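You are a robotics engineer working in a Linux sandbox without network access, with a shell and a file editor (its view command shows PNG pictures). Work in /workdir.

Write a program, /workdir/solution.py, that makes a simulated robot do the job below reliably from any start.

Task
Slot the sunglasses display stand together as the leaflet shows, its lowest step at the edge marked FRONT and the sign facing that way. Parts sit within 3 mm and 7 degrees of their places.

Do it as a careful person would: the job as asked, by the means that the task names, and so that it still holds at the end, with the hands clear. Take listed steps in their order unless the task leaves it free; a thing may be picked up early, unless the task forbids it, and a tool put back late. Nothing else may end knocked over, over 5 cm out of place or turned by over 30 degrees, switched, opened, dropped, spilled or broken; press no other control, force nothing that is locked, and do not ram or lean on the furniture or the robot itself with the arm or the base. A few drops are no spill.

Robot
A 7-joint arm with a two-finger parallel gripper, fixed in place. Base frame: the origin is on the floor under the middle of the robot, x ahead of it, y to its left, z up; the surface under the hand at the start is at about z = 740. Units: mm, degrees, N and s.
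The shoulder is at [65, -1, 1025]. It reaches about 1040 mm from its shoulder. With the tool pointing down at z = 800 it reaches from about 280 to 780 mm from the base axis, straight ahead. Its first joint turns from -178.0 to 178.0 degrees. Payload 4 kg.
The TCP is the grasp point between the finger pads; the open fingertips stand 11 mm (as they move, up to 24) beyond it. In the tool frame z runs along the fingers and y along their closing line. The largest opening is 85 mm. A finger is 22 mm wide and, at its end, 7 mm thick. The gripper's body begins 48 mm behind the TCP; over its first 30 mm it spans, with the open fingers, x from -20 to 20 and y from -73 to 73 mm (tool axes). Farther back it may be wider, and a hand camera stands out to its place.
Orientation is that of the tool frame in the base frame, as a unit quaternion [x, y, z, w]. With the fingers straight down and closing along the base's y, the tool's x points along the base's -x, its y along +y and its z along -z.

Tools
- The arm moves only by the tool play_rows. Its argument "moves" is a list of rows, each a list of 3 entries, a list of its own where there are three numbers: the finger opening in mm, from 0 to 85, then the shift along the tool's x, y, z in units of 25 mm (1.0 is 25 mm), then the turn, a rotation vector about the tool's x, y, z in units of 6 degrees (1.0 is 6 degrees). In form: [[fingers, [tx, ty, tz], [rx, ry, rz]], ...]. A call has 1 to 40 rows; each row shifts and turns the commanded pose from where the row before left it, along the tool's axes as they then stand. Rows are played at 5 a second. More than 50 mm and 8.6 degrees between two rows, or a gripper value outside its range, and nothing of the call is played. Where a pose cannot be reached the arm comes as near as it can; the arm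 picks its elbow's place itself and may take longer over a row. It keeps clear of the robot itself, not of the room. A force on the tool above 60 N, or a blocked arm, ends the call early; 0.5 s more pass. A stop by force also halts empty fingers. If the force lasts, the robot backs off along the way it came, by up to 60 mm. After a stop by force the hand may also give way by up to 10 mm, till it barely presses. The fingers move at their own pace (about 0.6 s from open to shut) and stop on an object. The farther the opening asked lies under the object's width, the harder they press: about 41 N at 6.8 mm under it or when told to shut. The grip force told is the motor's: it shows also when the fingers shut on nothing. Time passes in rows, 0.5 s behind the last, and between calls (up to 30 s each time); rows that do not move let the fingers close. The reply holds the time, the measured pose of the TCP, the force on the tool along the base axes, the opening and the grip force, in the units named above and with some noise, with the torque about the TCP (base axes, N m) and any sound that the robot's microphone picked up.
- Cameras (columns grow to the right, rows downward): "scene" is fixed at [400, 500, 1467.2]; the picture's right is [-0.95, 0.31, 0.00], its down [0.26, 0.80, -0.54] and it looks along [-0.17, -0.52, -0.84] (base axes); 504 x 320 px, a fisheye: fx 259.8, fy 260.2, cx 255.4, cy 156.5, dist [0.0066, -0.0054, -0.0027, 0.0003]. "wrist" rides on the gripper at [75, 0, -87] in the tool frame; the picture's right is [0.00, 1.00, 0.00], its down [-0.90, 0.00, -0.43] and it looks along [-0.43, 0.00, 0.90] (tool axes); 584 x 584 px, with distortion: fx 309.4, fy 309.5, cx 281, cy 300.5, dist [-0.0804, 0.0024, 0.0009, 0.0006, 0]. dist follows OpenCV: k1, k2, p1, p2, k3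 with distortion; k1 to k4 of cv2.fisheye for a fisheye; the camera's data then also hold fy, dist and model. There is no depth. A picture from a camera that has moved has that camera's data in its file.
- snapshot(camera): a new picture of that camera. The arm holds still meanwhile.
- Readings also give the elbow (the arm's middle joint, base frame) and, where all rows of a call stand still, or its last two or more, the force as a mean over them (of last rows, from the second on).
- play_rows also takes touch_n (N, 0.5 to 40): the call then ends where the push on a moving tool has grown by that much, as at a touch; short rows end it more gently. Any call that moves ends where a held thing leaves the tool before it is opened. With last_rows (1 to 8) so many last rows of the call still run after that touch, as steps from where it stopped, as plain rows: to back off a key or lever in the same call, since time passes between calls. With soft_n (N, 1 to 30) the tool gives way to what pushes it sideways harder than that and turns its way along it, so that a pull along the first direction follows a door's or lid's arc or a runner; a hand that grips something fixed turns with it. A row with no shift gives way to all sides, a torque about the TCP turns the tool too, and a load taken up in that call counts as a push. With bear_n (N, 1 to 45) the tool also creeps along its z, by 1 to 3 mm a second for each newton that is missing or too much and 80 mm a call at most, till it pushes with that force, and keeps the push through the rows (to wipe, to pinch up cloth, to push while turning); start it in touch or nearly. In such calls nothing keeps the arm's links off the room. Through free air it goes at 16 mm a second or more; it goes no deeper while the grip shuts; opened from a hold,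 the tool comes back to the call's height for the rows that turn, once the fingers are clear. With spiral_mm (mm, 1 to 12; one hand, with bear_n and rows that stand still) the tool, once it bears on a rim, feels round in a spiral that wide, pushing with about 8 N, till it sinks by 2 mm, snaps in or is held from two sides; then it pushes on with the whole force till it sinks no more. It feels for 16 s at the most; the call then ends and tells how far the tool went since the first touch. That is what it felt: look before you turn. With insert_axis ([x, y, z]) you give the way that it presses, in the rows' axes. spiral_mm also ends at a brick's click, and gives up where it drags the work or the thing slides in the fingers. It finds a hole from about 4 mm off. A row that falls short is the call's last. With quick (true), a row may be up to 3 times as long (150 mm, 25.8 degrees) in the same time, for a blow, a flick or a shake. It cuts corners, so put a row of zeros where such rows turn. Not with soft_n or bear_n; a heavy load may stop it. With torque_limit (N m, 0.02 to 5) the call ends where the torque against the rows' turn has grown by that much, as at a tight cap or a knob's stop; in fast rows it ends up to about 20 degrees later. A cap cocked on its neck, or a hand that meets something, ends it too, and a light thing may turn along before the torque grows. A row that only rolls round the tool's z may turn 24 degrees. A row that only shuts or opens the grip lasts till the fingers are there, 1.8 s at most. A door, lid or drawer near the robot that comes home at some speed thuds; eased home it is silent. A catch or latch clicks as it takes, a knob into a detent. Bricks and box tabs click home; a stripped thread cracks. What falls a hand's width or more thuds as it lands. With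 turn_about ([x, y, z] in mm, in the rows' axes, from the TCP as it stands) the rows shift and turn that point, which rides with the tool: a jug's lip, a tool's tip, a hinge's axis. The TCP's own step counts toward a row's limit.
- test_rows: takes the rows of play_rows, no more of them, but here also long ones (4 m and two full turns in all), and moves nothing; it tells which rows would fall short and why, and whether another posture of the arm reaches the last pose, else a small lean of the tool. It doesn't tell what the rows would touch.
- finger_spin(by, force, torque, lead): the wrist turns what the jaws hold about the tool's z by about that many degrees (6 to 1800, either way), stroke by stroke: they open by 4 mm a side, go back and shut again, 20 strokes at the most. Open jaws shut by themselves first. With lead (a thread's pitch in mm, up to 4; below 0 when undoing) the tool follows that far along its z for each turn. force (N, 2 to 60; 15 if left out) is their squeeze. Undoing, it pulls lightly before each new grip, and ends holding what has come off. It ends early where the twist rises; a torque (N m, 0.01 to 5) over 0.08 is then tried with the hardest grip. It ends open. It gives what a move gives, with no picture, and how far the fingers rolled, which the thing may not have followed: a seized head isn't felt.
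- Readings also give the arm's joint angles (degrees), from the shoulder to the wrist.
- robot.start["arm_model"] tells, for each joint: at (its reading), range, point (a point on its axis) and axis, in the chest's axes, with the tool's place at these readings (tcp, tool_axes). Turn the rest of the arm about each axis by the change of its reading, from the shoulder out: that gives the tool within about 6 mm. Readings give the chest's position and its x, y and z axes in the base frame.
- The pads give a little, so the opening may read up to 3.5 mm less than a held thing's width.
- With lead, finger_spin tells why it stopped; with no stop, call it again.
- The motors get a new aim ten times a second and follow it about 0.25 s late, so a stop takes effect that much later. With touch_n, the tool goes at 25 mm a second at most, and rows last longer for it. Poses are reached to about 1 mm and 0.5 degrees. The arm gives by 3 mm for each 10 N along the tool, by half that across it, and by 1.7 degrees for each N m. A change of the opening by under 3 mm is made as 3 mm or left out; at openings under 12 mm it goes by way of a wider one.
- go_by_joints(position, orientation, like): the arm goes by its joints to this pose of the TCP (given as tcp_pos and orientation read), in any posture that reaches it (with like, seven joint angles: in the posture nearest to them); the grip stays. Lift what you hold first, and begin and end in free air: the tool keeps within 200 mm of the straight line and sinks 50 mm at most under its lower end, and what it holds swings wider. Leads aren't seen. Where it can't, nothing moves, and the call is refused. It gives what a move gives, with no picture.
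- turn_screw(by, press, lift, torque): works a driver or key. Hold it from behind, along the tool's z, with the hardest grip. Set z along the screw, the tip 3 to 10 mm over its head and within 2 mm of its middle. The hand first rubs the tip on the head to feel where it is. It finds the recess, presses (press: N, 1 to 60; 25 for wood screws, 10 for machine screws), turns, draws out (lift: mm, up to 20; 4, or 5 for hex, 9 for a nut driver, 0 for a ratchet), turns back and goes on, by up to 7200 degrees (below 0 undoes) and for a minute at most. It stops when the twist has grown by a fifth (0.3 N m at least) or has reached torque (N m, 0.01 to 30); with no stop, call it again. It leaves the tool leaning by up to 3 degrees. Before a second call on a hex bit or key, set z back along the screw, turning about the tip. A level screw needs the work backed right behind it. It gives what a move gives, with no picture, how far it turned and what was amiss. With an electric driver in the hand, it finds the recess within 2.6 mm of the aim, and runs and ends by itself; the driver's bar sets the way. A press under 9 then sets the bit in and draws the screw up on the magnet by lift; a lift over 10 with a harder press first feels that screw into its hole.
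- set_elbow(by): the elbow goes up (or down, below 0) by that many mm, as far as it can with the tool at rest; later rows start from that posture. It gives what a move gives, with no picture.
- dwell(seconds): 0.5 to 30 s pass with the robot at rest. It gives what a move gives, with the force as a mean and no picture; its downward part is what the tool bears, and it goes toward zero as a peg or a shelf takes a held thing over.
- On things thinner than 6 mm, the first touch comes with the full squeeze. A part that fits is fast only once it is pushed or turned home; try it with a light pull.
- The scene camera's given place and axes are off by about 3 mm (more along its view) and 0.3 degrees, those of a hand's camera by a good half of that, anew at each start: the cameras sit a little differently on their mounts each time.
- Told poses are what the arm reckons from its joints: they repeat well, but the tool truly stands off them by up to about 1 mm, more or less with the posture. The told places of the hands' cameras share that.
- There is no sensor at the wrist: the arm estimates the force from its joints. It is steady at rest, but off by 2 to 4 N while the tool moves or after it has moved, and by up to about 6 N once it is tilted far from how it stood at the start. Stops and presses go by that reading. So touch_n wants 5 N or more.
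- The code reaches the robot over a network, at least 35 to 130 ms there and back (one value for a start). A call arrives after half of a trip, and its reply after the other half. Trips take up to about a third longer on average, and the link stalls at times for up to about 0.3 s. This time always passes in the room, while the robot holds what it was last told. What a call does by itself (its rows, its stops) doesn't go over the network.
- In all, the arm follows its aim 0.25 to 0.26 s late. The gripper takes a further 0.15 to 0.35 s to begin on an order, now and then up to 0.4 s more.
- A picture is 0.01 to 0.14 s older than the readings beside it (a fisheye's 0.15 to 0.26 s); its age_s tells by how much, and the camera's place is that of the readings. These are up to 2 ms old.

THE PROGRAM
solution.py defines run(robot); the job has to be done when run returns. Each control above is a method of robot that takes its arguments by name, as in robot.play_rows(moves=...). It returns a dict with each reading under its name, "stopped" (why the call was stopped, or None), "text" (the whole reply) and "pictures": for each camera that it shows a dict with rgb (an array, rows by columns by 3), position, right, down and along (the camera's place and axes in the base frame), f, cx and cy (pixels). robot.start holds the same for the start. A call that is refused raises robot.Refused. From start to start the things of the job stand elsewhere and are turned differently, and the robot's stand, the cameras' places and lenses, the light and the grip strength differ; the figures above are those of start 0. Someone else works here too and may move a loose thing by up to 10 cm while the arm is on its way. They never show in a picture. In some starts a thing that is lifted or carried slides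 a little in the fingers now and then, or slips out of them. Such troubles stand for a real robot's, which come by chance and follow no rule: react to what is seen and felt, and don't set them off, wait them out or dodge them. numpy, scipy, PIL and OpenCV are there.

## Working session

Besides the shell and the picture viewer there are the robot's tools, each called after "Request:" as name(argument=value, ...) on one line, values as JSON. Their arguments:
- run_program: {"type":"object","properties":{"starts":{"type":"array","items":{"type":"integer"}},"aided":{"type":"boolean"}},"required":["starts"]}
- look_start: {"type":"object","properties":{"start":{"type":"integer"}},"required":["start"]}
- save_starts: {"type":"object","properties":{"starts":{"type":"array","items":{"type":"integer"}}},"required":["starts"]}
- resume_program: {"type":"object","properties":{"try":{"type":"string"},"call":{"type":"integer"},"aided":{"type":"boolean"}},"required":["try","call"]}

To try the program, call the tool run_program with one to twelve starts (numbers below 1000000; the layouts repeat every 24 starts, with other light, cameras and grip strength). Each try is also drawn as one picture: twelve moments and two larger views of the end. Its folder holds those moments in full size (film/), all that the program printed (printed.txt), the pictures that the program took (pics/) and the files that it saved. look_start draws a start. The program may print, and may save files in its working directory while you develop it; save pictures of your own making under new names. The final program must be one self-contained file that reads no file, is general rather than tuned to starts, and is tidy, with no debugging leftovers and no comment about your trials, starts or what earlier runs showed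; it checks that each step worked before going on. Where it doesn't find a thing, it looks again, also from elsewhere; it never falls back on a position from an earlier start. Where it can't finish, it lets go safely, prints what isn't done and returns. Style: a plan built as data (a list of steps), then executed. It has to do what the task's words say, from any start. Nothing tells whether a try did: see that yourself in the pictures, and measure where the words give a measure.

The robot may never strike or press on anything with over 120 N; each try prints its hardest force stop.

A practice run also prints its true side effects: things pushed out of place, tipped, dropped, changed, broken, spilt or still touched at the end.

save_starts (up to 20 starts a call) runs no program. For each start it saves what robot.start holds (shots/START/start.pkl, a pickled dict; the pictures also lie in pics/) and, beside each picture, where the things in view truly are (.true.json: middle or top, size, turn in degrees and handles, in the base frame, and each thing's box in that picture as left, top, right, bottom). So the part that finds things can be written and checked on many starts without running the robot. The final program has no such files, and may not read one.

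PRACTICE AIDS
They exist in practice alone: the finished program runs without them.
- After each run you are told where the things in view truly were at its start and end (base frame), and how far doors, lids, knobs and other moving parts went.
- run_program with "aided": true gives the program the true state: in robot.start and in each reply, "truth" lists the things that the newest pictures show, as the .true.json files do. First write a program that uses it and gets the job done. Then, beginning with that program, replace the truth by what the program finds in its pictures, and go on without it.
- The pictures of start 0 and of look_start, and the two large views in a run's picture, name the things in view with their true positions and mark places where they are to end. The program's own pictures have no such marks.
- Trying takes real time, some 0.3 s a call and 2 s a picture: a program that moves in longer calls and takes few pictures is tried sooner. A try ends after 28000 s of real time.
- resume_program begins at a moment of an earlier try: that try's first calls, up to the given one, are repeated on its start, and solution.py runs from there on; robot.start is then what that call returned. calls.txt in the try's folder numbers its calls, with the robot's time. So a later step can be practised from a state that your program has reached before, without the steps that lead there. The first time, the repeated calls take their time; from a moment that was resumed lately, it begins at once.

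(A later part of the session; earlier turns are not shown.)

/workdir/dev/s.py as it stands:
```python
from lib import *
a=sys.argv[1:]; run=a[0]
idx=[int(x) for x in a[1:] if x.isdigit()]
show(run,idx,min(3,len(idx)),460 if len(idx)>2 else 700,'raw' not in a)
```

Request:
run_program(starts=[267,268,269,270,271,272,273,274,275,276,277,278])

```text
start 267: the program ran to its end; ended at 778 s after 561 calls; force stops 0; side effects: none; picture: runs/047_start267/film.png
truly, at the start (base frame, mm): stepped side middle [113.0, 756.0, 838.0], turned -138.0 degrees; stepped side middle [173.0, 809.0, 838.0], turned -138.0 degrees; cross rail middle [546.0, 315.0, 767.0], turned -49.0 degrees; red nose rest middle [584.0, 224.0, 772.0], turned -141.0 degrees; cross rail middle [589.0, 353.0, 767.0], turned -49.0 degrees; yellow nose rest middle [597.0, 108.0, 750.0], turned -32.0 degrees; cross rail middle [633.0, 391.0, 767.0], turned -49.0 degrees; blue nose rest middle [528.0, 230.0, 772.0], turned -65.0 degrees; header sign middle [50.0, 699.0, 785.0], turned -48.0 degrees; right display stand parts board middle [561.0, 328.0, 751.0], turned -49.0 degrees; display base middle [371.0, 519.0, 749.0], turned -45.0 degrees
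truly, at the end (base frame, mm): stepped side middle [321.0, 568.0, 832.0], turned -45.0 degrees; stepped side middle [420.0, 469.0, 832.0], turned -45.0 degrees; cross rail middle [331.0, 479.0, 786.0], turned 135.0 degrees; red nose rest middle [331.0, 479.0, 801.0], turned -45.0 degrees; cross rail middle [361.0, 510.0, 824.0], turned -45.0 degrees; yellow nose rest middle [361.0, 510.0, 839.0], turned -45.0 degrees; cross rail middle [392.0, 541.0, 862.0], turned 135.0 degrees; blue nose rest middle [392.0, 541.0, 877.0], turned 135.0 degrees; header sign middle [417.0, 565.0, 922.0], turned -45.0 degrees; display base middle [371.0, 519.0, 749.0], turned -45.0 degrees; right display stand parts board middle [560.0, 328.0, 751.0], turned -49.0 degrees; display stand leaflet middle [625.0, 669.0, 873.0], turned -43.0 degrees
The stand is built.

start 268: the program ran to its end; ended at 853 s after 639 calls; force stops 0; side effects: none; picture: runs/047_start268/film.png
truly, at the start (base frame, mm): stepped side middle [85.0, 676.0, 838.0], turned -142.0 degrees; stepped side middle [148.0, 725.0, 838.0], turned -142.0 degrees; cross rail middle [512.0, 181.0, 767.0], turned -62.0 degrees; red nose rest middle [340.0, 190.0, 750.0], turned -108.0 degrees; cross rail middle [563.0, 208.0, 767.0], turned -62.0 degrees; yellow nose rest middle [492.0, 30.0, 772.0], turned 160.0 degrees; cross rail middle [614.0, 236.0, 767.0], turned -62.0 degrees; blue nose rest middle [436.0, 167.0, 772.0], turned -116.0 degrees; header sign middle [17.0, 624.0, 785.0], turned -52.0 degrees; display base middle [335.0, 413.0, 749.0], turned -45.0 degrees; left display stand parts board middle [81.0, 673.0, 757.0], turned -52.0 degrees
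truly, at the end (base frame, mm): stepped side middle [286.0, 463.0, 832.0], turned -45.0 degrees; stepped side middle [385.0, 364.0, 832.0], turned -45.0 degrees; cross rail middle [296.0, 374.0, 786.0], turned 135.0 degrees; red nose rest middle [296.0, 374.0, 801.0], turned 135.0 degrees; cross rail middle [327.0, 404.0, 824.0], turned 135.0 degrees; yellow nose rest middle [327.0, 404.0, 839.0], turned -45.0 degrees; cross rail middle [358.0, 435.0, 862.0], turned 135.0 degrees; blue nose rest middle [358.0, 435.0, 877.0], turned -45.0 degrees; header sign middle [382.0, 459.0, 922.0], turned -45.0 degrees; display base middle [335.0, 413.0, 749.0], turned -45.0 degrees; left display stand parts board middle [81.0, 673.0, 757.0], turned -52.0 degrees; display stand leaflet middle [546.0, 642.0, 873.0], turned -39.0 degrees
The stand is built.

start 269: the program ran to its end; ended at 1086 s after 772 calls; force stops 0; side effects: none; picture: runs/047_start269/film.png
truly, at the start (base frame, mm): stepped side middle [245.0, 598.0, 838.0], turned -116.0 degrees; stepped side middle [280.0, 670.0, 838.0], turned -116.0 degrees; cross rail middle [639.0, 180.0, 767.0], turned -45.0 degrees; red nose rest middle [611.0, -40.0, 750.0], turned 143.0 degrees; cross rail middle [680.0, 221.0, 767.0], turned -45.0 degrees; yellow nose rest middle [678.0, 387.0, 750.0], turned 153.0 degrees; cross rail middle [721.0, 262.0, 767.0], turned -45.0 degrees; blue nose rest middle [573.0, 281.0, 772.0], turned 68.0 degrees; header sign middle [207.0, 521.0, 785.0], turned -26.0 degrees; left display stand parts board middle [242.0, 593.0, 757.0], turned -26.0 degrees; display base middle [477.0, 413.0, 749.0], turned -45.0 degrees
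truly, at the end (base frame, mm): stepped side middle [428.0, 463.0, 832.0], turned -45.0 degrees; stepped side middle [526.0, 364.0, 832.0], turned -45.0 degrees; cross rail middle [468.0, 404.0, 824.0], turned -45.0 degrees; red nose rest middle [437.0, 374.0, 801.0], turned 135.0 degrees; cross rail middle [438.0, 374.0, 786.0], turned 135.0 degrees; yellow nose rest middle [468.0, 404.0, 839.0], turned 135.0 degrees; cross rail middle [499.0, 435.0, 862.0], turned -45.0 degrees; blue nose rest middle [499.0, 436.0, 877.0], turned -45.0 degrees; header sign middle [524.0, 459.0, 922.0], turned -45.0 degrees; right display stand parts board middle [652.0, 192.0, 751.0], turned -45.0 degrees; display base middle [477.0, 413.0, 749.0], turned -45.0 degrees
left side: the side does not sit in its place
top rail: the yellow nose rest is not where it was
yellow nose rest: a move was stopped in row 5: the held thing left the tool; the commanded pose is now the measured one
The stand is built.

start 270: the program ran to its end; ended at 3910 s after 2436 calls; force stops 1, the hardest at 83 N; side effects: none; picture: runs/047_start270/film.png
truly, at the start (base frame, mm): stepped side middle [110.0, 669.0, 838.0], turned -141.0 degrees; stepped side middle [172.0, 720.0, 838.0], turned -141.0 degrees; cross rail middle [570.0, 180.0, 767.0], turned -42.0 degrees; red nose rest middle [575.0, -36.0, 750.0], turned 74.0 degrees; cross rail middle [609.0, 223.0, 767.0], turned -42.0 degrees; yellow nose rest middle [451.0, 232.0, 772.0], turned 174.0 degrees; cross rail middle [648.0, 266.0, 767.0], turned -42.0 degrees; blue nose rest middle [516.0, 337.0, 750.0], turned -132.0 degrees; header sign middle [44.0, 616.0, 785.0], turned -51.0 degrees; display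 base middle [406.0, 413.0, 749.0], turned -45.0 degrees; left display stand parts board middle [106.0, 666.0, 757.0], turned -51.0 degrees
truly, at the end (base frame, mm): stepped side middle [314.0, 436.0, 832.0], turned -28.0 degrees; stepped side middle [438.0, 370.0, 832.0], turned -28.0 degrees; cross rail middle [350.0, 354.0, 786.0], turned 152.0 degrees; red nose rest middle [350.0, 354.0, 801.0], turned 152.0 degrees; cross rail middle [391.0, 431.0, 862.0], turned 152.0 degrees; yellow nose rest middle [371.0, 392.0, 839.0], turned 151.0 degrees; cross rail middle [370.0, 392.0, 824.0], turned 152.0 degrees; blue nose rest middle [391.0, 431.0, 877.0], turned 152.0 degrees; header sign middle [407.0, 461.0, 922.0], turned -28.0 degrees; display base middle [376.0, 403.0, 749.0], turned -28.0 degrees; right display stand parts board middle [583.0, 194.0, 751.0], turned -42.0 degrees; display stand leaflet middle [677.0, 555.0, 873.0], turned -56.0 degrees
top rail: the stand is not where it was
top rail: a move was stopped in row 2: the force on the tool passed its limit at 83 N (the readings are from after the stop); the commanded pose is now the measured one
left side: the stand is not where it was
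right side: there is no way to take the side
right side: there is no way to take the side
right side: the side does not show in the fingers
right side: the side does not show in the fingers
right side: a move was stopped in row 3: the held thing left the tool; the commanded pose is now the measured one
right side: the side is not in the fingers
right side: there is no clear way for the hand
right side: there is no clear way for the hand
right side: the side does not sit in its place
The stand is built.

start 271: the program ran to its end; ended at 1013 s after 757 calls; force stops 0; side effects: none; picture: runs/047_start271/film.png
truly, at the start (base frame, mm): stepped side middle [204.0, 564.0, 838.0], turned -145.0 degrees; stepped side middle [270.0, 609.0, 838.0], turned -145.0 degrees; cross rail middle [583.0, 109.0, 767.0], turned -50.0 degrees; red nose rest middle [454.0, 195.0, 750.0], turned -119.0 degrees; cross rail middle [627.0, 147.0, 767.0], turned -50.0 degrees; yellow nose rest middle [529.0, -32.0, 750.0], turned -88.0 degrees; cross rail middle [671.0, 184.0, 767.0], turned -50.0 degrees; blue nose rest middle [432.0, 42.0, 750.0], turned 174.0 degrees; header sign middle [134.0, 516.0, 785.0], turned -55.0 degrees; right display stand parts board middle [598.0, 122.0, 751.0], turned -50.0 degrees
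truly, at the end (base frame, mm): stepped side middle [357.0, 392.0, 832.0], turned -45.0 degrees; stepped side middle [456.0, 293.0, 832.0], turned -45.0 degrees; cross rail middle [367.0, 303.0, 786.0], turned 135.0 degrees; red nose rest middle [367.0, 304.0, 801.0], turned 135.0 degrees; cross rail middle [397.0, 334.0, 824.0], turned -45.0 degrees; yellow nose rest middle [397.0, 334.0, 839.0], turned -46.0 degrees; cross rail middle [428.0, 365.0, 862.0], turned -45.0 degrees; blue nose rest middle [428.0, 365.0, 877.0], turned 135.0 degrees; header sign middle [453.0, 389.0, 922.0], turned -45.0 degrees; display base middle [406.0, 342.0, 749.0], turned -45.0 degrees; right display stand parts board middle [598.0, 122.0, 751.0], turned -50.0 degrees; display stand leaflet middle [539.0, 624.0, 873.0], turned -42.0 degrees
red nose rest: a move was stopped in row 4: the held thing left the tool; the commanded pose is now the measured one
blue nose rest: a move was the held thing left the tool; the commanded pose is now the measured one
The stand is built.

start 272: the program ran to its end; ended at 930 s after 675 calls; force stops 0; side effects: none; picture: runs/047_start272/film.png
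truly, at the start (base frame, mm): stepped side middle [242.0, 609.0, 838.0], turned -151.0 degrees; stepped side middle [312.0, 648.0, 838.0], turned -151.0 degrees; cross rail middle [686.0, 160.0, 767.0], turned -51.0 degrees; red nose rest middle [594.0, 5.0, 750.0], turned 33.0 degrees; cross rail middle [732.0, 197.0, 767.0], turned -51.0 degrees; yellow nose rest middle [579.0, 215.0, 772.0], turned 170.0 degrees; cross rail middle [777.0, 233.0, 767.0], turned -51.0 degrees; blue nose rest middle [649.0, 97.0, 772.0], turned 52.0 degrees; header sign middle [168.0, 568.0, 785.0], turned -61.0 degrees; display base middle [477.0, 413.0, 749.0], turned -45.0 degrees; left display stand parts board middle [238.0, 607.0, 757.0], turned -61.0 degrees
truly, at the end (base frame, mm): stepped side middle [526.0, 364.0, 832.0], turned -45.0 degrees; stepped side middle [427.0, 463.0, 832.0], turned -45.0 degrees; cross rail middle [438.0, 373.0, 786.0], turned 135.0 degrees; red nose rest middle [438.0, 373.0, 801.0], turned 135.0 degrees; cross rail middle [468.0, 404.0, 824.0], turned 135.0 degrees; yellow nose rest middle [467.0, 404.0, 839.0], turned -45.0 degrees; cross rail middle [499.0, 436.0, 862.0], turned -45.0 degrees; blue nose rest middle [499.0, 436.0, 877.0], turned 134.0 degrees; header sign middle [523.0, 460.0, 922.0], turned -45.0 degrees; display base middle [477.0, 413.0, 749.0], turned -45.0 degrees; left display stand parts board middle [238.0, 607.0, 757.0], turned -61.0 degrees; display stand leaflet middle [697.0, 632.0, 873.0], turned -58.0 degrees
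left side: the side does not sit in its place
middle rail: a move was stopped in row 6: the held thing left the tool; the commanded pose is now the measured one
The stand is built.

start 273: the program ran to its end; ended at 755 s after 539 calls; force stops 0; side effects: none; picture: runs/047_start273/film.png
truly, at the start (base frame, mm): stepped side middle [249.0, 634.0, 838.0], turned -133.0 degrees; stepped side middle [303.0, 693.0, 838.0], turned -133.0 degrees; cross rail middle [595.0, 212.0, 767.0], turned -41.0 degrees; red nose rest middle [548.0, 116.0, 772.0], turned -169.0 degrees; cross rail middle [634.0, 256.0, 767.0], turned -41.0 degrees; yellow nose rest middle [630.0, 82.0, 772.0], turned -15.0 degrees; cross rail middle [672.0, 299.0, 767.0], turned -41.0 degrees; blue nose rest middle [616.0, 310.0, 772.0], turned -60.0 degrees; header sign middle [191.0, 572.0, 785.0], turned -43.0 degrees; right display stand parts board middle [609.0, 227.0, 751.0], turned -41.0 degrees
truly, at the end (base frame, mm): stepped side middle [391.0, 498.0, 832.0], turned -45.0 degrees; stepped side middle [490.0, 399.0, 832.0], turned -45.0 degrees; cross rail middle [463.0, 470.0, 862.0], turned 135.0 degrees; red nose rest middle [401.0, 408.0, 801.0], turned -46.0 degrees; cross rail middle [401.0, 409.0, 786.0], turned -45.0 degrees; yellow nose rest middle [432.0, 439.0, 839.0], turned 135.0 degrees; cross rail middle [432.0, 439.0, 824.0], turned -45.0 degrees; blue nose rest middle [463.0, 471.0, 877.0], turned 135.0 degrees; header sign middle [487.0, 494.0, 922.0], turned -45.0 degrees; display base middle [441.0, 448.0, 749.0], turned -45.0 degrees; right display stand parts board middle [609.0, 228.0, 751.0], turned -41.0 degrees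; left display stand parts board middle [245.0, 631.0, 757.0], turned -43.0 degrees; display stand leaflet middle [652.0, 653.0, 873.0], turned -27.0 degrees
right side: the side does not sit in its place
The stand is built.

start 274: the program ran to its end; ended at 1930 s after 1382 calls; force stops 0; side effects: none; picture: runs/047_start274/film.png
truly, at the start (base frame, mm): stepped side middle [133.0, 725.0, 838.0], turned -157.0 degrees; stepped side middle [206.0, 756.0, 838.0], turned -157.0 degrees; cross rail middle [606.0, 241.0, 767.0], turned -58.0 degrees; red nose rest middle [608.0, 181.0, 772.0], turned -44.0 degrees; cross rail middle [655.0, 272.0, 767.0], turned -58.0 degrees; yellow nose rest middle [615.0, 129.0, 772.0], turned 98.0 degrees; cross rail middle [704.0, 303.0, 767.0], turned -58.0 degrees; blue nose rest middle [562.0, 116.0, 772.0], turned 16.0 degrees; header sign middle [54.0, 692.0, 785.0], turned -67.0 degrees; display base middle [406.0, 484.0, 749.0], turned -45.0 degrees
truly, at the end (base frame, mm): stepped side middle [456.0, 434.0, 832.0], turned -45.0 degrees; stepped side middle [357.0, 533.0, 832.0], turned -45.0 degrees; cross rail middle [367.0, 445.0, 786.0], turned 135.0 degrees; red nose rest middle [367.0, 445.0, 801.0], turned 135.0 degrees; cross rail middle [397.0, 475.0, 824.0], turned -45.0 degrees; yellow nose rest middle [397.0, 475.0, 839.0], turned 135.0 degrees; cross rail middle [429.0, 506.0, 862.0], turned -45.0 degrees; blue nose rest middle [429.0, 506.0, 877.0], turned 135.0 degrees; header sign middle [453.0, 530.0, 922.0], turned -45.0 degrees; display base middle [406.0, 484.0, 749.0], turned -45.0 degrees; display stand leaflet middle [625.0, 677.0, 873.0], turned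 -40.0 degrees; right display stand parts board middle [622.0, 251.0, 751.0], turned -58.0 degrees
left side: the side does not sit in its place
left side: the side does not sit in its place
middle rail: a move was stopped in row 6: the held thing left the tool; the commanded pose is now the measured one
middle rail: a move was stopped in row 5: the held thing left the tool; the commanded pose is now the measured one
middle rail: the rail does not show in the fingers
middle rail: the rail does not show in the fingers
middle rail: a move was the held thing left the tool; the commanded pose is now the measured one
middle rail: the rail does not go into its place
top rail: a move was stopped in row 6: the held thing left the tool; the commanded pose is now the measured one
The stand is built.

start 275: the program ran to its end; ended at 709 s after 512 calls; force stops 0; side effects: none; picture: runs/047_start275/film.png
truly, at the start (base frame, mm): stepped side middle [143.0, 657.0, 838.0], turned -154.0 degrees; stepped side middle [215.0, 692.0, 838.0], turned -154.0 degrees; cross rail middle [567.0, 188.0, 767.0], turned -49.0 degrees; red nose rest middle [446.0, 193.0, 772.0], turned -176.0 degrees; cross rail middle [611.0, 227.0, 767.0], turned -49.0 degrees; yellow nose rest middle [496.0, 67.0, 750.0], turned 130.0 degrees; cross rail middle [654.0, 265.0, 767.0], turned -49.0 degrees; blue nose rest middle [498.0, 282.0, 772.0], turned 50.0 degrees; header sign middle [67.0, 619.0, 785.0], turned -64.0 degrees; display base middle [406.0, 413.0, 749.0], turned -45.0 degrees
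truly, at the end (base frame, mm): stepped side middle [455.0, 364.0, 832.0], turned -45.0 degrees; stepped side middle [356.0, 462.0, 832.0], turned -45.0 degrees; cross rail middle [366.0, 373.0, 786.0], turned 135.0 degrees; red nose rest middle [366.0, 373.0, 801.0], turned 135.0 degrees; cross rail middle [397.0, 404.0, 824.0], turned 135.0 degrees; yellow nose rest middle [397.0, 404.0, 839.0], turned 135.0 degrees; cross rail middle [428.0, 435.0, 862.0], turned -45.0 degrees; blue nose rest middle [428.0, 435.0, 877.0], turned 136.0 degrees; header sign middle [452.0, 459.0, 922.0], turned -45.0 degrees; display base middle [406.0, 413.0, 749.0], turned -45.0 degrees; right display stand parts board middle [582.0, 201.0, 751.0], turned -49.0 degrees; display stand leaflet middle [627.0, 555.0, 873.0], turned -46.0 degrees
The stand is built.

start 276: the program ran to its end; ended at 1158 s after 839 calls; force stops 0; side effects: none; picture: runs/047_start276/film.png
truly, at the start (base frame, mm): stepped side middle [65.0, 721.0, 838.0], turned -113.0 degrees; stepped side middle [96.0, 794.0, 838.0], turned -113.0 degrees; cross rail middle [493.0, 229.0, 767.0], turned -53.0 degrees; red nose rest middle [659.0, 394.0, 750.0], turned -100.0 degrees; cross rail middle [539.0, 264.0, 767.0], turned -53.0 degrees; yellow nose rest middle [676.0, 329.0, 750.0], turned -151.0 degrees; cross rail middle [586.0, 298.0, 767.0], turned -53.0 degrees; blue nose rest middle [451.0, 416.0, 751.0], turned 141.0 degrees; header sign middle [31.0, 643.0, 785.0], turned -23.0 degrees; right display stand parts board middle [509.0, 241.0, 751.0], turned -53.0 degrees; display base middle [335.0, 484.0, 749.0], turned -45.0 degrees
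truly, at the end (base frame, mm): stepped side middle [285.0, 533.0, 832.0], turned -45.0 degrees; stepped side middle [384.0, 434.0, 832.0], turned -45.0 degrees; cross rail middle [295.0, 444.0, 786.0], turned 135.0 degrees; red nose rest middle [295.0, 445.0, 801.0], turned 135.0 degrees; cross rail middle [326.0, 475.0, 824.0], turned 135.0 degrees; yellow nose rest middle [326.0, 475.0, 839.0], turned 135.0 degrees; cross rail middle [357.0, 505.0, 862.0], turned -45.0 degrees; blue nose rest middle [357.0, 505.0, 877.0], turned 135.0 degrees; header sign middle [381.0, 530.0, 922.0], turned -45.0 degrees; display base middle [335.0, 484.0, 749.0], turned -45.0 degrees; left display stand parts board middle [63.0, 716.0, 757.0], turned -23.0 degrees; display stand leaflet middle [566.0, 663.0, 873.0], turned -42.0 degrees
left side: the side does not sit in its place
left side: the side does not sit in its place
The stand is built.

start 277: the program did not end by itself; ended at 677 s after 502 calls; force stops 0; side effects: none; picture: runs/047_start277/film.png
truly, at the start (base frame, mm): stepped side middle [64.0, 750.0, 838.0], turned -130.0 degrees; stepped side middle [115.0, 811.0, 838.0], turned -130.0 degrees; cross rail middle [523.0, 271.0, 767.0], turned -51.0 degrees; red nose rest middle [415.0, 265.0, 772.0], turned 36.0 degrees; cross rail middle [568.0, 308.0, 767.0], turned -51.0 degrees; yellow nose rest middle [461.0, 198.0, 772.0], turned 132.0 degrees; cross rail middle [614.0, 344.0, 767.0], turned -51.0 degrees; blue nose rest middle [453.0, 416.0, 750.0], turned -26.0 degrees; header sign middle [9.0, 685.0, 785.0], turned -40.0 degrees; right display stand parts board middle [539.0, 284.0, 751.0], turned -51.0 degrees
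truly, at the end (base frame, mm): stepped side middle [286.0, 533.0, 832.0], turned -45.0 degrees; stepped side middle [385.0, 434.0, 832.0], turned -45.0 degrees; cross rail middle [296.0, 444.0, 786.0], turned -45.0 degrees; red nose rest middle [295.0, 445.0, 801.0], turned -46.0 degrees; cross rail middle [326.0, 475.0, 824.0], turned -45.0 degrees; yellow nose rest middle [326.0, 475.0, 839.0], turned 135.0 degrees; cross rail middle [357.0, 506.0, 862.0], turned -45.0 degrees; blue nose rest middle [358.0, 506.0, 877.0], turned 135.0 degrees; header sign middle [381.0, 530.0, 922.0], turned -45.0 degrees; right display stand parts board middle [538.0, 283.0, 751.0], turned -51.0 degrees; display base middle [335.0, 484.0, 749.0], turned -45.0 degrees

start 278: the program ran to its end; ended at 1321 s after 932 calls; force stops 0; side effects: none; picture: runs/047_start278/film.png
truly, at the start (base frame, mm): stepped side middle [150.0, 693.0, 838.0], turned -119.0 degrees; stepped side middle [189.0, 763.0, 838.0], turned -119.0 degrees; cross rail middle [615.0, 209.0, 767.0], turned -45.0 degrees; red nose rest middle [576.0, 183.0, 772.0], turned -95.0 degrees; cross rail middle [656.0, 250.0, 767.0], turned -45.0 degrees; yellow nose rest middle [717.0, 377.0, 751.0], turned -155.0 degrees; cross rail middle [697.0, 291.0, 767.0], turned -45.0 degrees; blue nose rest middle [573.0, 15.0, 750.0], turned 11.0 degrees; header sign middle [109.0, 619.0, 785.0], turned -29.0 degrees; left display stand parts board middle [148.0, 689.0, 757.0], turned -29.0 degrees; display base middle [441.0, 448.0, 749.0], turned -45.0 degrees
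truly, at the end (base frame, mm): stepped side middle [392.0, 498.0, 832.0], turned -45.0 degrees; stepped side middle [491.0, 399.0, 832.0], turned -45.0 degrees; cross rail middle [432.0, 440.0, 824.0], turned 135.0 degrees; red nose rest middle [402.0, 409.0, 801.0], turned -45.0 degrees; cross rail middle [402.0, 409.0, 786.0], turned 135.0 degrees; yellow nose rest middle [432.0, 440.0, 839.0], turned 135.0 degrees; cross rail middle [463.0, 470.0, 862.0], turned 135.0 degrees; blue nose rest middle [464.0, 470.0, 877.0], turned -45.0 degrees; header sign middle [488.0, 495.0, 922.0], turned -45.0 degrees; display base middle [441.0, 448.0, 749.0], turned -45.0 degrees; right display stand parts board middle [628.0, 223.0, 751.0], turned -45.0 degrees; display stand leaflet middle [693.0, 595.0, 873.0], turned -51.0 degrees
yellow nose rest: a move was the held thing left the tool; the commanded pose is now the measured one
yellow nose rest: the yellow nose rest does not show in the fingers
yellow nose rest: a move was stopped in row 4: the held thing left the tool; the commanded pose is now the measured one
yellow nose rest: a move was the held thing left the tool; the commanded pose is now the measured one
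yellow nose rest: a move was stopped in row 5: the held thing left the tool; the commanded pose is now the measured one
The stand is built.
```

```bash
cd /workdir; ls -la runs/047_start277 | head -20; cat runs/047_start277/printed.txt | tail -30; tail -5 runs/047_start277/calls.txt; tail -12 runs/047_start277/log.txt | cut -c1-220; free -m; df -h /workdir | tail -1; du -sh runs
```

```text
total 1584
drwxr-xr-x   4 agent agent    4096 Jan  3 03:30 .
drwxr-xr-x 162 agent agent    4096 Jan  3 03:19 ..
-rw-r--r--   1 agent agent   10846 Jan  1  1970 calls.txt
drwxr-xr-x   2 agent agent    4096 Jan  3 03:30 film
-rw-r--r--   1 agent agent 1461672 Jan  1  1970 film.png
drwxr-xr-x   2 agent agent    4096 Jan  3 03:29 pics
-rw-r--r--   1 agent agent       0 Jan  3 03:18 printed.txt
-rw-r--r--   1 agent agent  127789 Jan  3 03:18 solution.py
490 673.9 s play_rows
491 675.2 s play_rows
492 676.1 s set_elbow
493 677.0 s set_elbow
494 677.1 s snapshot
               total        used        free      shared  buff/cache   available
Mem:            3984         287        3773          13          96        3697
Swap:              0           0           0
/dev/vda        252G   18G   64G  22% /
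17G	runstail: cannot open 'runs/047_start277/log.txt' for reading: No such file or directory
```

```bash
cd /workdir; grep -n "TROUBLE\|DONE\|LEANT\|transfer" runs/047_start270/log.txt | cut -c1-220 | head -30; grep -l LEANT runs/047_*/log.txt
```

```text
49:  39.8 transfer left side lean [25.  0.] > [25.  0.] w 24 40 tcp in part [ 66.  -1. 162.] lift [ 0.  0. 32.] to stand [356. 462. 747.] up [0. 0. 1.]
89:  94.8 DONE left side
90:  94.8 transfer right side lean [25.  0.] > [25.  0.] w 24 40 tcp in part [ 66.  -1. 162.] lift [ 0.  0. 32.] to stand [455. 363. 747.] up [0. 0. 1.]
133: 151.5 DONE right side
141: 164.4 transfer lowest rail lean [12. -1.] > [12.  0.] w 6 18 tcp in part [ 3. -0. 28.] lift [ 0.  0. 32.] to stand [366. 372. 771.] up [0. 0. 1.]
174: 210.9 DONE lowest rail
175: 210.9 transfer middle rail lean [0. 1.] > [0. 0.] w 6 18 tcp in part [ 0.  0. 28.] lift [ 0.  0. 32.] to stand [397. 403. 809.] up [0. 0. 1.]
212: 261.7 DONE middle rail
230: 282.0 transfer top rail lean [-0. -1.] > [0. 0.] w 6 18 tcp in part [-0. -0. 28.] lift [ 0.  0. 32.] to stand [428. 435. 847.] up [0. 0. 1.]
280: 330.5 TROUBLE measure_spot<aim_at<put<carry the stand is not where it was
296: 352.2 TROUBLE reach<follow<travel<put a move was stopped in row 2: the force on the tool passed its limit at 83 N (the readings are from after the stop); the commanded pose is now the measured one
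303: 352.2 TROUBLE measure_hold<free_hand<carry_out<run the rail does not show in the fingers
840: 634.8 transfer left side lean [25. -3.] > [25.  0.] w 24 40 tcp in part [ 66.   1. 162.] lift [-95. -55.  32.] to stand [355. 461. 747.] up [0. 0. 1.]
880: 674.1 TROUBLE measure_spot<aim_at<put<carry the stand is not where it was
1210: 791.7 transfer left side lean [50. -0.] > [-40.  -0.] w 68 82 tcp in part [ 44. -19. 120.] lift [ 0.  0. 32.] to stand [356. 462. 747.] up [0. 0. 1.]
1292: 860.0 DONE left side
1293: 860.0 no transfer right side
1294: 860.0 TROUBLE advance<carry_out<run<run there is no way to take the side
1541: 948.6 no transfer right side
1542: 948.6 TROUBLE advance<carry_out<run<run there is no way to take the side
1790:1037.0 transfer right side lean [53. -0.] > [55.  0.] w 68 82 tcp in part [ 44.   9. 119.] lift [-55.  95.  32.] to holder [455. 363. 747.] up [0. 0. 1.]
1851:1092.2 TROUBLE measure_hold<aim_at<put<carry the side does not show in the fingers
1858:1092.2 TROUBLE measure_hold<free_hand<carry_out<run the side does not show in the fingers
1867:1094.4 TROUBLE measure_hold<aim_at<put<free_hand the side does not show in the fingers
1874:1094.4 TROUBLE measure_hold<free_hand<carry_out<run the side does not show in the fingers
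1882:1102.4 TROUBLE reach<follow<travel<put a move was stopped in row 3: the held thing left the tool; the commanded pose is now the measured one
3468:1864.2 transfer right side lean [-4. -1.] > [-15.   0.] w 54 68 tcp in part [-50. -23.  27.] lift [ 0.  0. 32.] to table [346. 419. 761.] up [ 0. -1.  0.]
3622:1952.7 transfer right side lean [-45. -15.] > [45. -0.] w 68 82 tcp in part [ 44. -20. 119.] lift [ 0.  0. 32.] to stand [437. 369. 747.] up [0. 0. 1.]
3657:1982.9 TROUBLE expect_load<take<carry<advance the side is not in the fingers
3888:2107.5 TROUBLE travel<look_at<looks<inspect_plate there is no clear way for the hand
```

```bash
cd /workdir; sed -n '230,330p' runs/047_start270/log.txt | cut -c1-240
```

```text
 282.0 transfer top rail lean [-0. -1.] > [0. 0.] w 6 18 tcp in part [-0. -0. 28.] lift [ 0.  0. 32.] to stand [428. 435. 847.] up [0. 0. 1.]
 284.2   text mean force: [0.71, 1.18, -0.25]
 284.2   grip 18 -> 18.0 0.1
 285.8   swing follow [0.6 0.2] [ 38.  28.  -1. 108.   3.  40. -18.] 
 287.5   swing follow [0.5 0.1] [ 35.  30.  -1. 106.   2.  41.  -1.] 
 289.2   swing follow [0.6 0.2] [ 32.  31.  -0. 104.   0.  42.  16.] 
 290.8   swing follow [0.4 0.2] [ 29.  32.  -2. 102.   0.  43.  31.] 
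 292.6   swing follow [0.7 0.1] [28. 34.  0. 99. -1. 45. 47.] 
 296.0   went 1 [571. 181. 840.] q [ 10.  45. -17.  82.  14.  56. 108.] w 18.0
 296.0 look#27 reach_for<carry<advance
 296.0   fit reach_for RAIL 1 [ 0.6  -1.4   0.03 -0.24 -0.   -0.04] 152 0.98 0.93 ok
 296.0   took True
 299.9   play glide<feel<take 11  z 779.6 aim 780.0 F [1.2, 0.6, 0.8] w 18.0 0.0 []
 301.1   text mean force: [1.14, 0.6, 0.77]
 301.1   grip 0 -> 6.0 25.9
 302.0   play glide<feel<take 1  z 779.9 aim 779.8 F [0.5, 1.0, -0.4] w 6.0 25.6 []
 303.9   play glide<feel<lift 6  z 811.5 aim 811.8 F [-0.3, 0.2, -2.1] w 6.0 25.5 []
 303.9 look#28 lift<take<carry
 303.9   fit has_moved RAIL_BOARD 1 [ 0.73  0.17  0.    0.    0.   -0.04] 220 0.63 0.61 ok
 315.6   went 2 [429. 435. 924.] q [ 58.  41.  16.  70. -11.  71. -87.] w 6.0
 315.6 look#29 aim_at<put<carry
 315.6   fit hold [-0.25  0.38  0.    0.53 -0.22  0.18] 61 0.77 0.37
 315.6   fit hold [-0.62  0.37 -0.31  0.51 -0.05  0.19] 63 0.79 0.65
 315.6   fit hold [ 0.75 -0.03 -2.22 -0.01 -8.57  0.39] 66 0.89 0.53
 315.6   hold [ 1.34 -0.03 -2.18] [-0.   -8.57  0.39]
 315.6   fit measure_spot BASE 5 [-0.49 -0.11  0.    0.    0.   -0.05] 842 0.89 0.78 ok
 315.6   fit measure_spot SIDE 1 [ 0.41 -0.15  0.    0.    0.    0.  ] 83 0.96 0.95 ok
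 315.6   fit measure_spot SIDE 1 [-0.14  0.04  0.    0.    0.    0.  ] 265 0.84 0.67 ok
 317.2   went 1 [427. 436. 922.] q [ 64.  42.  20.  69.  -5.  71. -93.] w 6.0
 317.2 look#30 aim_at<put<carry
 317.2   fit hold [ 0.02  0.2  -0.07  0.17  0.48 -0.57] 68 0.91 0.58
 317.2   fit hold [ 0.01  0.21 -0.29  0.17  0.4  -0.57] 67 0.93 0.58
 317.2   fit hold [-0.65  0.04  1.66  0.03  8.18 -0.25] 61 0.87 0.87
 317.2   hold [-0.01  0.22 -0.07] [ 0.25  0.48 -0.53]
 317.2   fit measure_spot BASE 5 [0.1  0.46 0.   0.   0.   0.07] 742 0.88 0.79 ok
 317.2   fit measure_spot SIDE 1 [0.33 0.13 0.   0.   0.   0.  ] 42 0.93 0.89 ok
 317.2   fit measure_spot SIDE 1 [0.18 0.02 0.   0.   0.   0.  ] 258 0.82 0.55 ok
 320.2   play glide<feel<put 4  z 906.8 aim 907.3 F [1.2, 1.8, 1.4] w 6.0 25.5 []
 325.0   text stopped in row 16: the force on the tool changed by as much as was asked; the commanded pose now lies on the row's line, as far along as the tool got
 325.0   play glide<feel<lower 24 stopped in row 16: the force on the tool changed by as much as was ask z 880.7 aim 860.3 F [-0.7, 1.9, 1.0] w 6.0 25.5 []
 326.3   play glide<lower<put 3  z 880.3 aim 876.7 F [-2.8, -0.9, 5.4] w 6.0 25.6 []
 327.1   play glide<lower<put 1  z 880.3 aim 879.6 F [-1.7, 0.8, 0.7] w 6.0 25.2 []
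 327.1   lower False above home 8.0
 330.5   went 1 [427. 438. 922.] q [ 64.  42.  20.  69.  -6.  71. -93.] w 6.0
 330.5 look#31 aim_at<put<carry
 330.5   fit hold [0.19 0.1  0.01 0.14 0.49 0.18] 67 0.82 0.58
 330.5   fit hold [ 0.6   0.13 -0.41  0.19 -1.09  0.05] 67 0.85 0.58
 330.5   fit hold [ 1.31  0.12 -2.12  0.16 -4.59  0.05] 68 0.85 0.58
 330.5   hold [0.15 0.11 0.03] [0.12 0.49 0.2 ]
 330.5   fit measure_spot BASE 5 [-1.69 -0.61  0.    0.    0.    0.79] 764 0.38 0.3 BAD
 330.5 TROUBLE measure_spot<aim_at<put<carry the stand is not where it was
 330.5 look#32 free_hand<carry_out<run
 330.5   fit hold [ 0.05 -0.04  0.02 -0.1   0.28  0.12] 67 0.82 0.58
 330.5   fit hold [-0.12 -0.02  0.68 -0.05  1.95  0.07] 67 0.81 0.58
 330.5   fit hold [-0.31 -0.06  1.34 -0.04  4.18  0.08] 63 0.87 0.69
 330.5   hold [ 0.02 -0.05  0.03] [-0.12  0.28  0.11]
 344.4   text out of reach, approached as far as the arm can: row 1
 347.1   NOT REACHED follow<travel<put [3.7 0.3] [207.4 491.7 846.8] [207.42 489.86 843.59] [ 55.9  43.2 -22.1  85.6   9.1  55.8 101.7] [ 68.86  41.     0.    86.66  -8.86  55.49 116.04] chest axes: [[1.0, 0.0, 0.0], [0.0, 1.0, 0.0003], [0.
 348.4   text out of reach, approached as far as the arm can: row 1
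 348.4   went 3 [207. 492. 847.] q [ 62.  42. -12.  86.   1.  55. 108.] w 5.6
 348.4 unwinding [ 62.  42. -12.  86.   1.  55. 108.]
 349.8   swing unwind [0.6 0.4] [ 70.  36.   2.  82.  -9.  64. 115.] 
 349.8 UNWOUND [ 70.  36.   2.  82.  -9.  64. 115.]
 352.2   text stops so far: 1, the hardest at 83 N
 352.2   text stopped in row 2: the force on the tool passed its limit at 83 N (the readings are from after the stop); the commanded pose is now the measured one
 352.2   play glide<reach<follow 2 stopped in row 2: the force on the tool passed its limit at 83 N (the  z 834.1 aim 798.6 F [-0.1, -2.7, 7.9] w 3.6 21.6 []
 352.2 TROUBLE reach<follow<travel<put a move was stopped in row 2: the force on the tool passed its limit at 83 N (the readings are from after the stop); the commanded pose is now the measured one
 352.2 look#33 free_hand<carry_out<run
 352.2   fit hold [ 0.   -0.26 -0.   -0.28 -0.01 -0.05] 64 0.45 0.11
 352.2   fit hold [ 0.04 -0.25 -0.07 -0.28 -0.12 -0.06] 64 0.45 0.11
 352.2   fit hold [-1.48 -0.07 -8.78 -0.07  9.67  0.2 ] 54 0.65 0.12
 352.2   fit hold [-1.39 -0.12 -3.64 -0.06 -0.78  0.25] 50 0.64 0.13
 352.2   fit hold [ 1.95 -0.3  -1.29 -0.12  0.05 -0.43] 64 0.45 0.12
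 352.2 TROUBLE measure_hold<free_hand<carry_out<run the rail does not show in the fingers
 352.2 unwinding [ 70.  41.   1.  90.  -8.  50. 116.]
 353.9   text stops so far: 1, the hardest at 83 N
 353.9   swing unwind [0.2 0.3] [ 70.  36.   0.  85.  -7.  58. 114.] 
 353.9 UNWOUND [ 70.  36.   0.  85.  -7.  58. 114.]
 356.1   text stops so far: 1, the hardest at 83 N
 357.6   text stops so far: 1, the hardest at 83 N
 359.0   text stops so far: 1, the hardest at 83 N
 360.5   text stops so far: 1, the hardest at 83 N
 362.1   text stops so far: 1, the hardest at 83 N
 363.8   text stops so far: 1, the hardest at 83 N
 364.8   text out of reach, approached as far as the arm can: row 1
 364.8   text stops so far: 1, the hardest at 83 N
 365.7   text out of reach, approached as far as the arm can: row 1
 365.7   text stops so far: 1, the hardest at 83 N
 367.4   text stops so far: 1, the hardest at 83 N
 368.7   text out of reach, approached as far as the arm can: row 1
 368.7   text stops so far: 1, the hardest at 83 N
 369.6   text out of reach, approached as far as the arm can: row 1
 369.6   text stops so far: 1, the hardest at 83 N
 371.3   text stops so far: 1, the hardest at 83 N
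 372.4   text out of reach, approached as far as the arm can: row 1
 372.4   text stops so far: 1, the hardest at 83 N
 372.4   went 2 [212. 443. 800.] q [  86.   42.   20.   96.  -13.   48. -106.] w 3.6
 375.4   text stops so far: 1, the hardest at 83 N
 375.4   text stopped in row 12: the force on the tool changed by as much as was asked; the commanded pose now lies on the row's line, as far along as the tool got
 375.4   play glide<feel<let_down 16 stopped in row 12: the force on the tool changed by as much as was ask z 764.7 aim 740.0 F [-0.4, 0.5, 1.2] w 3.6 21.9 []
 376.2   text stops so far: 1, the hardest at 83 N
```

View /workdir/runs/047_start270/film.png

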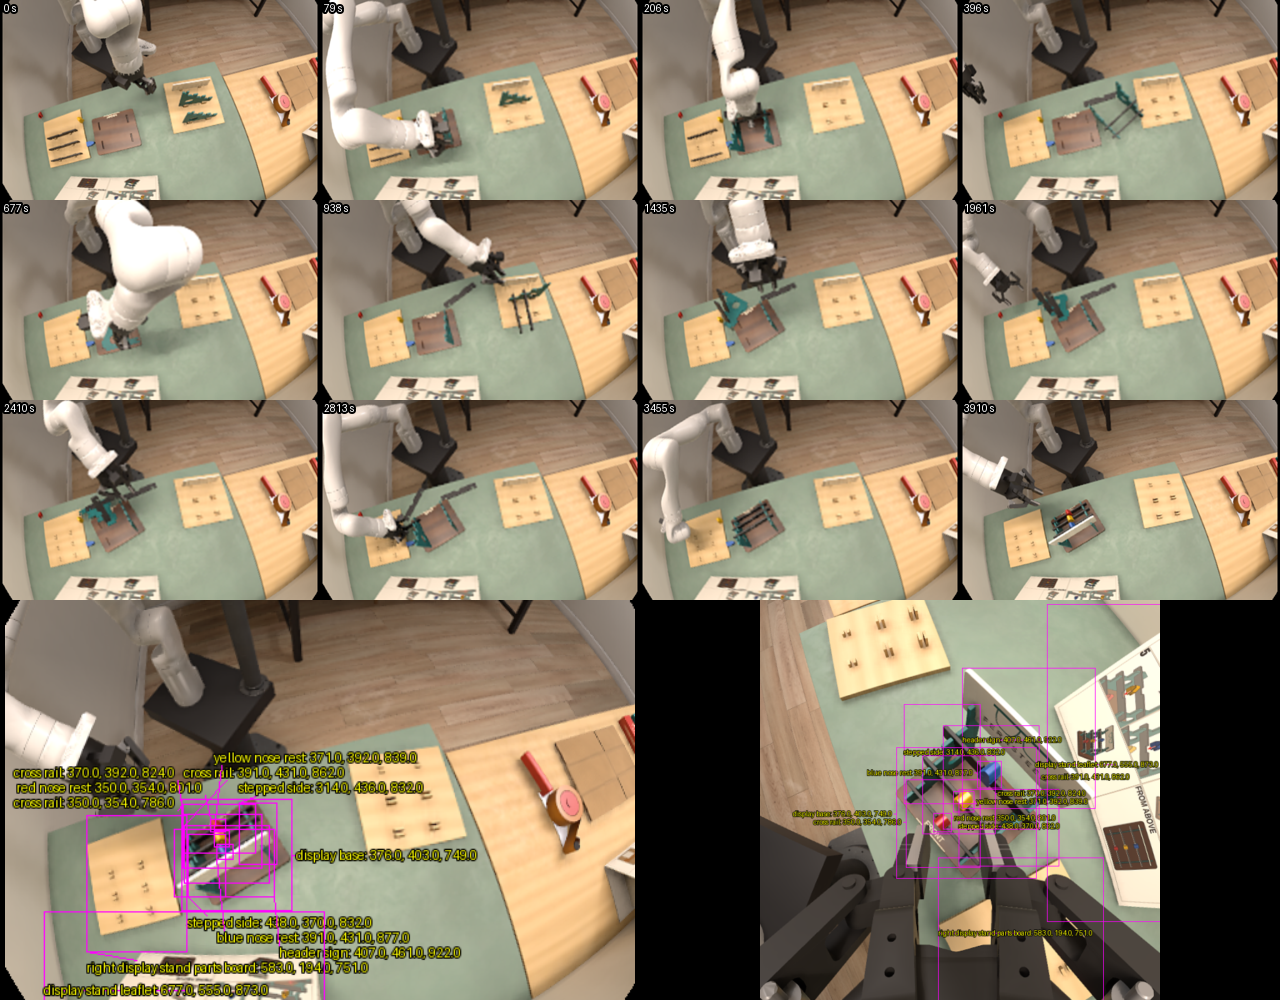

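```bash
cd /workdir; ls -la runs/047_start2*/shots.pkl; tail -14 runs/047_start277/calls.txt; ls runs/047_start277/pics | tail -8; dmesg 2>/dev/null | tail -5; cat src/30_vision.py | sed -n 1,70p
```

```text
-rw-r--r-- 1 agent agent  68628171 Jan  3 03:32 runs/047_start267/shots.pkl
-rw-r--r-- 1 agent agent  68629879 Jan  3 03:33 runs/047_start268/shots.pkl
-rw-r--r-- 1 agent agent  98328336 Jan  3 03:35 runs/047_start269/shots.pkl
-rw-r--r-- 1 agent agent 314404659 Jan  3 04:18 runs/047_start270/shots.pkl
-rw-r--r-- 1 agent agent  91160829 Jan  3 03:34 runs/047_start271/shots.pkl
-rw-r--r-- 1 agent agent  86042912 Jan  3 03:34 runs/047_start272/shots.pkl
-rw-r--r-- 1 agent agent  72728745 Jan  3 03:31 runs/047_start273/shots.pkl
-rw-r--r-- 1 agent agent 177192981 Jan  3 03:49 runs/047_start274/shots.pkl
-rw-r--r-- 1 agent agent  60437511 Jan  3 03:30 runs/047_start275/shots.pkl
-rw-r--r-- 1 agent agent  97304262 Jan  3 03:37 runs/047_start276/shots.pkl
-rw-r--r-- 1 agent agent 110618949 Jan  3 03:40 runs/047_start278/shots.pkl
481 661.7 s go_by_joints
482 663.0 s go_by_joints
483 664.4 s go_by_joints
484 665.9 s go_by_joints
485 668.2 s play_rows
486 668.3 s snapshot
487 670.7 s play_rows
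488 672.2 s play_rows
489 672.3 s snapshot
490 673.9 s play_rows
491 675.2 s play_rows
492 676.1 s set_elbow
493 677.0 s set_elbow
494 677.1 s snapshot
532_wrist.json
532_wrist.png
544_wrist.json
544_wrist.png
547_wrist.json
547_wrist.png
552_wrist.json
552_wrist.png
# ---------------------------------------------------------------- pictures

class View:
    """A picture of the wrist camera, with its lens, its pose and the state of the hand."""

    def __init__(self, picture, tool, opening):
        self.rgb = np.asarray(picture["rgb"], np.float32)
        axes = np.column_stack([picture[k] for k in ("right", "down", "along")])
        self.told = pose_of(Rotation.from_matrix(axes).as_matrix(), picture["position"])
        self.camera = self.told
        self.focal = np.array([picture["f"], picture.get("fy", picture["f"])])
        self.centre = np.array([picture["cx"], picture["cy"]])
        self.dist = np.array(picture["dist"], float)
        self.tool, self.opening = tool, opening

    @property
    def eye(self):
        return self.camera[:3, 3]

    def lens(self, local):
        """Pixels of points given in the camera's frame."""
        x, y, z = np.moveaxis(local, -1, 0)
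        k1, k2, p1, p2, k3 = self.dist
        x, y = x / np.maximum(z, 1e-3), y / np.maximum(z, 1e-3)
        r2 = x * x + y * y
        gain = 1 + r2 * (k1 + r2 * (k2 + r2 * k3))
        u = x * gain + 2 * p1 * x * y + p2 * (r2 + 2 * x * x)
        v = y * gain + 2 * p2 * x * y + p1 * (r2 + 2 * y * y)
        ahead = (z > 1) & (r2 < 3.2)
        return np.where(ahead[..., None], np.stack([u, v], -1) * self.focal + self.centre, -1e4)

    def project(self, points):
        return self.lens(apply(inverse(self.camera), points))

    def rays(self, pixels):
        """Unit directions, in base axes, through pixels."""
        matrix = np.array([[self.focal[0], 0, self.centre[0]],
                           [0, self.focal[1], self.centre[1]], [0, 0, 1]])
        plain = cv2.undistortPoints(np.asarray(pixels, float).reshape(-1, 1, 2), matrix, self.dist)
        local = np.c_[plain[:, 0], np.ones(len(plain))]
        return local / np.linalg.norm(local, axis=1, keepdims=True) @ self.camera[:3, :3].T

    def on_level(self, pixels, z):
        rays = self.rays(pixels)
        return self.eye + rays * ((z - self.eye[2]) / np.minimum(rays[:, 2], -1e-3))[:, None]

    def inside(self, pixels, border=3):
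        size = np.array(self.rgb.shape[1::-1])
        return ((pixels > border) & (pixels < size - 1 - border)).all(-1)

    def sample(self, image, pixels, beyond=None):
        """Values of an image at pixels, which are an array of rows by columns by 2."""
        border = cv2.BORDER_REPLICATE if beyond is None else cv2.BORDER_CONSTANT
        return cv2.remap(image, pixels.astype(np.float32), None, cv2.INTER_LINEAR,
                         borderMode=border, borderValue=beyond or 0)

    def unhidden(self, points, others):
        """Which points lie in the picture, clear of the other things (shape, pose, margin)."""
        seen = self.inside(self.project(points))
        for shape, place, margin in others:
            if seen.any():
                back = inverse(place)
                seen[seen] = ~shape.hides(apply(back, points[seen]), apply(back, self.eye), margin)
        return seen


# ---------------------------------------------------------------- fitting shapes to edges

PROFILE_STEP = 0.5
FAINTEST_EDGE = 3.5
```

```bash
cd /workdir/dev; cat lib.py | head -80; python3 s.py 047_start270 28 29 30 31 32 33
```

```text
import glob,pickle,json,sys,time
exec('\n\n'.join(open(f).read() for f in sorted(glob.glob('/workdir/src/*.py'))))
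def shots(run): return pickle.load(open(f'/workdir/runs/{run}/shots.pkl','rb'))
def draw(view,items,scale=3,crop=None,gamma=0.75):
    im=(255*(view.rgb[...,::-1]/255.)**gamma).astype('u1')
    im=cv2.resize(im,None,fx=scale,fy=scale,interpolation=cv2.INTER_CUBIC)
    allp=[]
    for it in items:
        shape,place=it[:2]; others=it[2] if len(it)>2 else []
        P=apply(place,shape.points); seen=view.unhidden(P,[(shape,place,-.15)]+others)
        for u in view.project(P[seen]):
            allp.append(u); cv2.circle(im,tuple(np.rint(((u+.5)*scale-.5)*16).astype(int)),16,(255,0,255),-1,cv2.LINE_AA,4)
    if crop=='auto' and allp:
        a=np.array(allp); crop=(*np.maximum(a.min(0)-15,0),*(a.max(0)+15))
    if crop is not None and crop!='auto':
        c=(np.array(crop)*scale).astype(int); im=im[c[1]:c[3],c[0]:c[2]]
    return im
def tile(ims,cols,path='/workdir/dev/a.png'):
    H=max(i.shape[0] for i in ims);W=max(i.shape[1] for i in ims)
    ims=[np.pad(i,((0,H-i.shape[0]),(0,W-i.shape[1]),(0,0))) for i in ims]
    while len(ims)%cols: ims.append(ims[0]*0)
    cv2.imwrite(path,np.vstack([np.hstack(ims[k:k+cols]) for k in range(0,len(ims),cols)]))
np.set_printoptions(precision=2,suppress=True,linewidth=170)
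def views(run,idx=None):
    out=[]
    for s in shots(run):
        if 'wrist' in s['pictures']:
            v=View(s['pictures']['wrist']); v.tool=v.told@inverse(MOUNT); v.opening=s.get('grip',85.2); out.append(v)
    return out if idx is None else [out[i] for i in idx]
def handof(v,m=3): return (hand_shape(round(v.opening)),v.camera@inverse(MOUNT),m)
def fitpart(shape,place,vs,doubt,others=[],search=True):
    c=pose(shape.middle)
    f=lambda x: place@c@pose(x[:3],x[3:6])@inverse(c)
    m=align([(v,shape,[handof(v)]+others) for v in vs],lambda x:[inverse(v.camera)@f(x) for v in vs],doubt,search)
    return f(m.values),m
def calib(vs,place):
    f=lambda x: place@pose(x[:3],(0,0,x[3]))
    def model(x): return [inverse(v.told@pose(x[4:7],x[7:10])@pose(x[10+6*i:13+6*i],x[13+6*i:16+6*i]))@f(x) for i,v in enumerate(vs)]
    m=align([(v,BASE,[handof(v)]) for v in vs],lambda x:model(np.r_[x,np.zeros(6*len(vs))]),[3,3,1,1,2,2,2,.2,.2,.2])
    x0=np.r_[m.values,np.zeros(6*len(vs))]
    m=align([(v,BASE,[handof(v)]) for v in vs],lambda x:model(x0+x),[3,3,1,1,2,2,2,.2,.2,.2]+[.2,.2,.2,.02,.02,.02]*len(vs),False)
    x=x0+m.values
    return f(x),x,m
def calibrated(run,idx,B):
    vs=views(run); P,x,m=calib([vs[i] for i in idx],B)
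    for v in vs: v.camera=v.told@pose(x[4:7],x[7:10])
    return vs,P
def edge_report(shape,items,normal=Y,minn=6):
    acc={}
    for v,place,others in items:
        t=Trace(v,shape,place,[handof(v)]+others,5)
        if not len(t.points): continue
        miss,w=t.nearest(np.zeros(len(t.points)))
        idx=[np.flatnonzero((shape.points==p).all(1))[0] for p in t.points]
        for i,k in enumerate(idx):
            p,tg=shape.points[k],shape.tangents[k]
            n=np.cross(normal,tg)
            if np.linalg.norm(n)<.9 or abs(miss[i])>3 or w[i]<.4: continue
            if np.abs(n).max()<.999: continue
            ax=np.abs(n).argmax(); n=np.eye(3)[ax]
            g=(v.project(apply(place,p+.1*n))-t.pixels[i])@t.normals[i]/.1
            if abs(g)>.6: acc.setdefault(('xyz'[ax],round(p[ax],1)),[]).append(miss[i]/g)
    print('; '.join(f'{k[0]}={k[1]}: {k[1]+np.median(d):.2f} ({len(d)},{np.std(d):.1f})' for k,d in sorted(acc.items()) if len(d)>=minn))
_P0=pickle.load(open('/workdir/shots/0/start.pkl','rb'))['pictures']['wrist']
def tagged(run):
    out=[]
    for s in shots(run):
        v=View(dict(_P0,rgb=s['rgb']),s['tool'],s['opening']); v.camera=s['camera']; v.tag=s['tag']; v.extra=s; out.append(v)
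    return out
def startof(s): return pickle.load(open(f'/workdir/shots/{s}/start.pkl','rb'))
def truthof(s):
    T={}
    for f in glob.glob(f'/workdir/shots/{s}/pics/*.true.json'):
        for t in json.load(open(f))['things']: T[(t['name'],tuple(t['centre']))]=t
    return list(T.values())
def startview(s):
    st=startof(s); return View(st['pictures']['wrist'],pose_of(Rotation.from_quat(st['orientation']).as_matrix(),st['tcp_pos']),85.)
def truth_scene(s,upto=0):
    st=startof(s); sc=Scene(Kinematics(st)); T=truthof(s)
    b=[t for t in T if t['name']=='display base']
```

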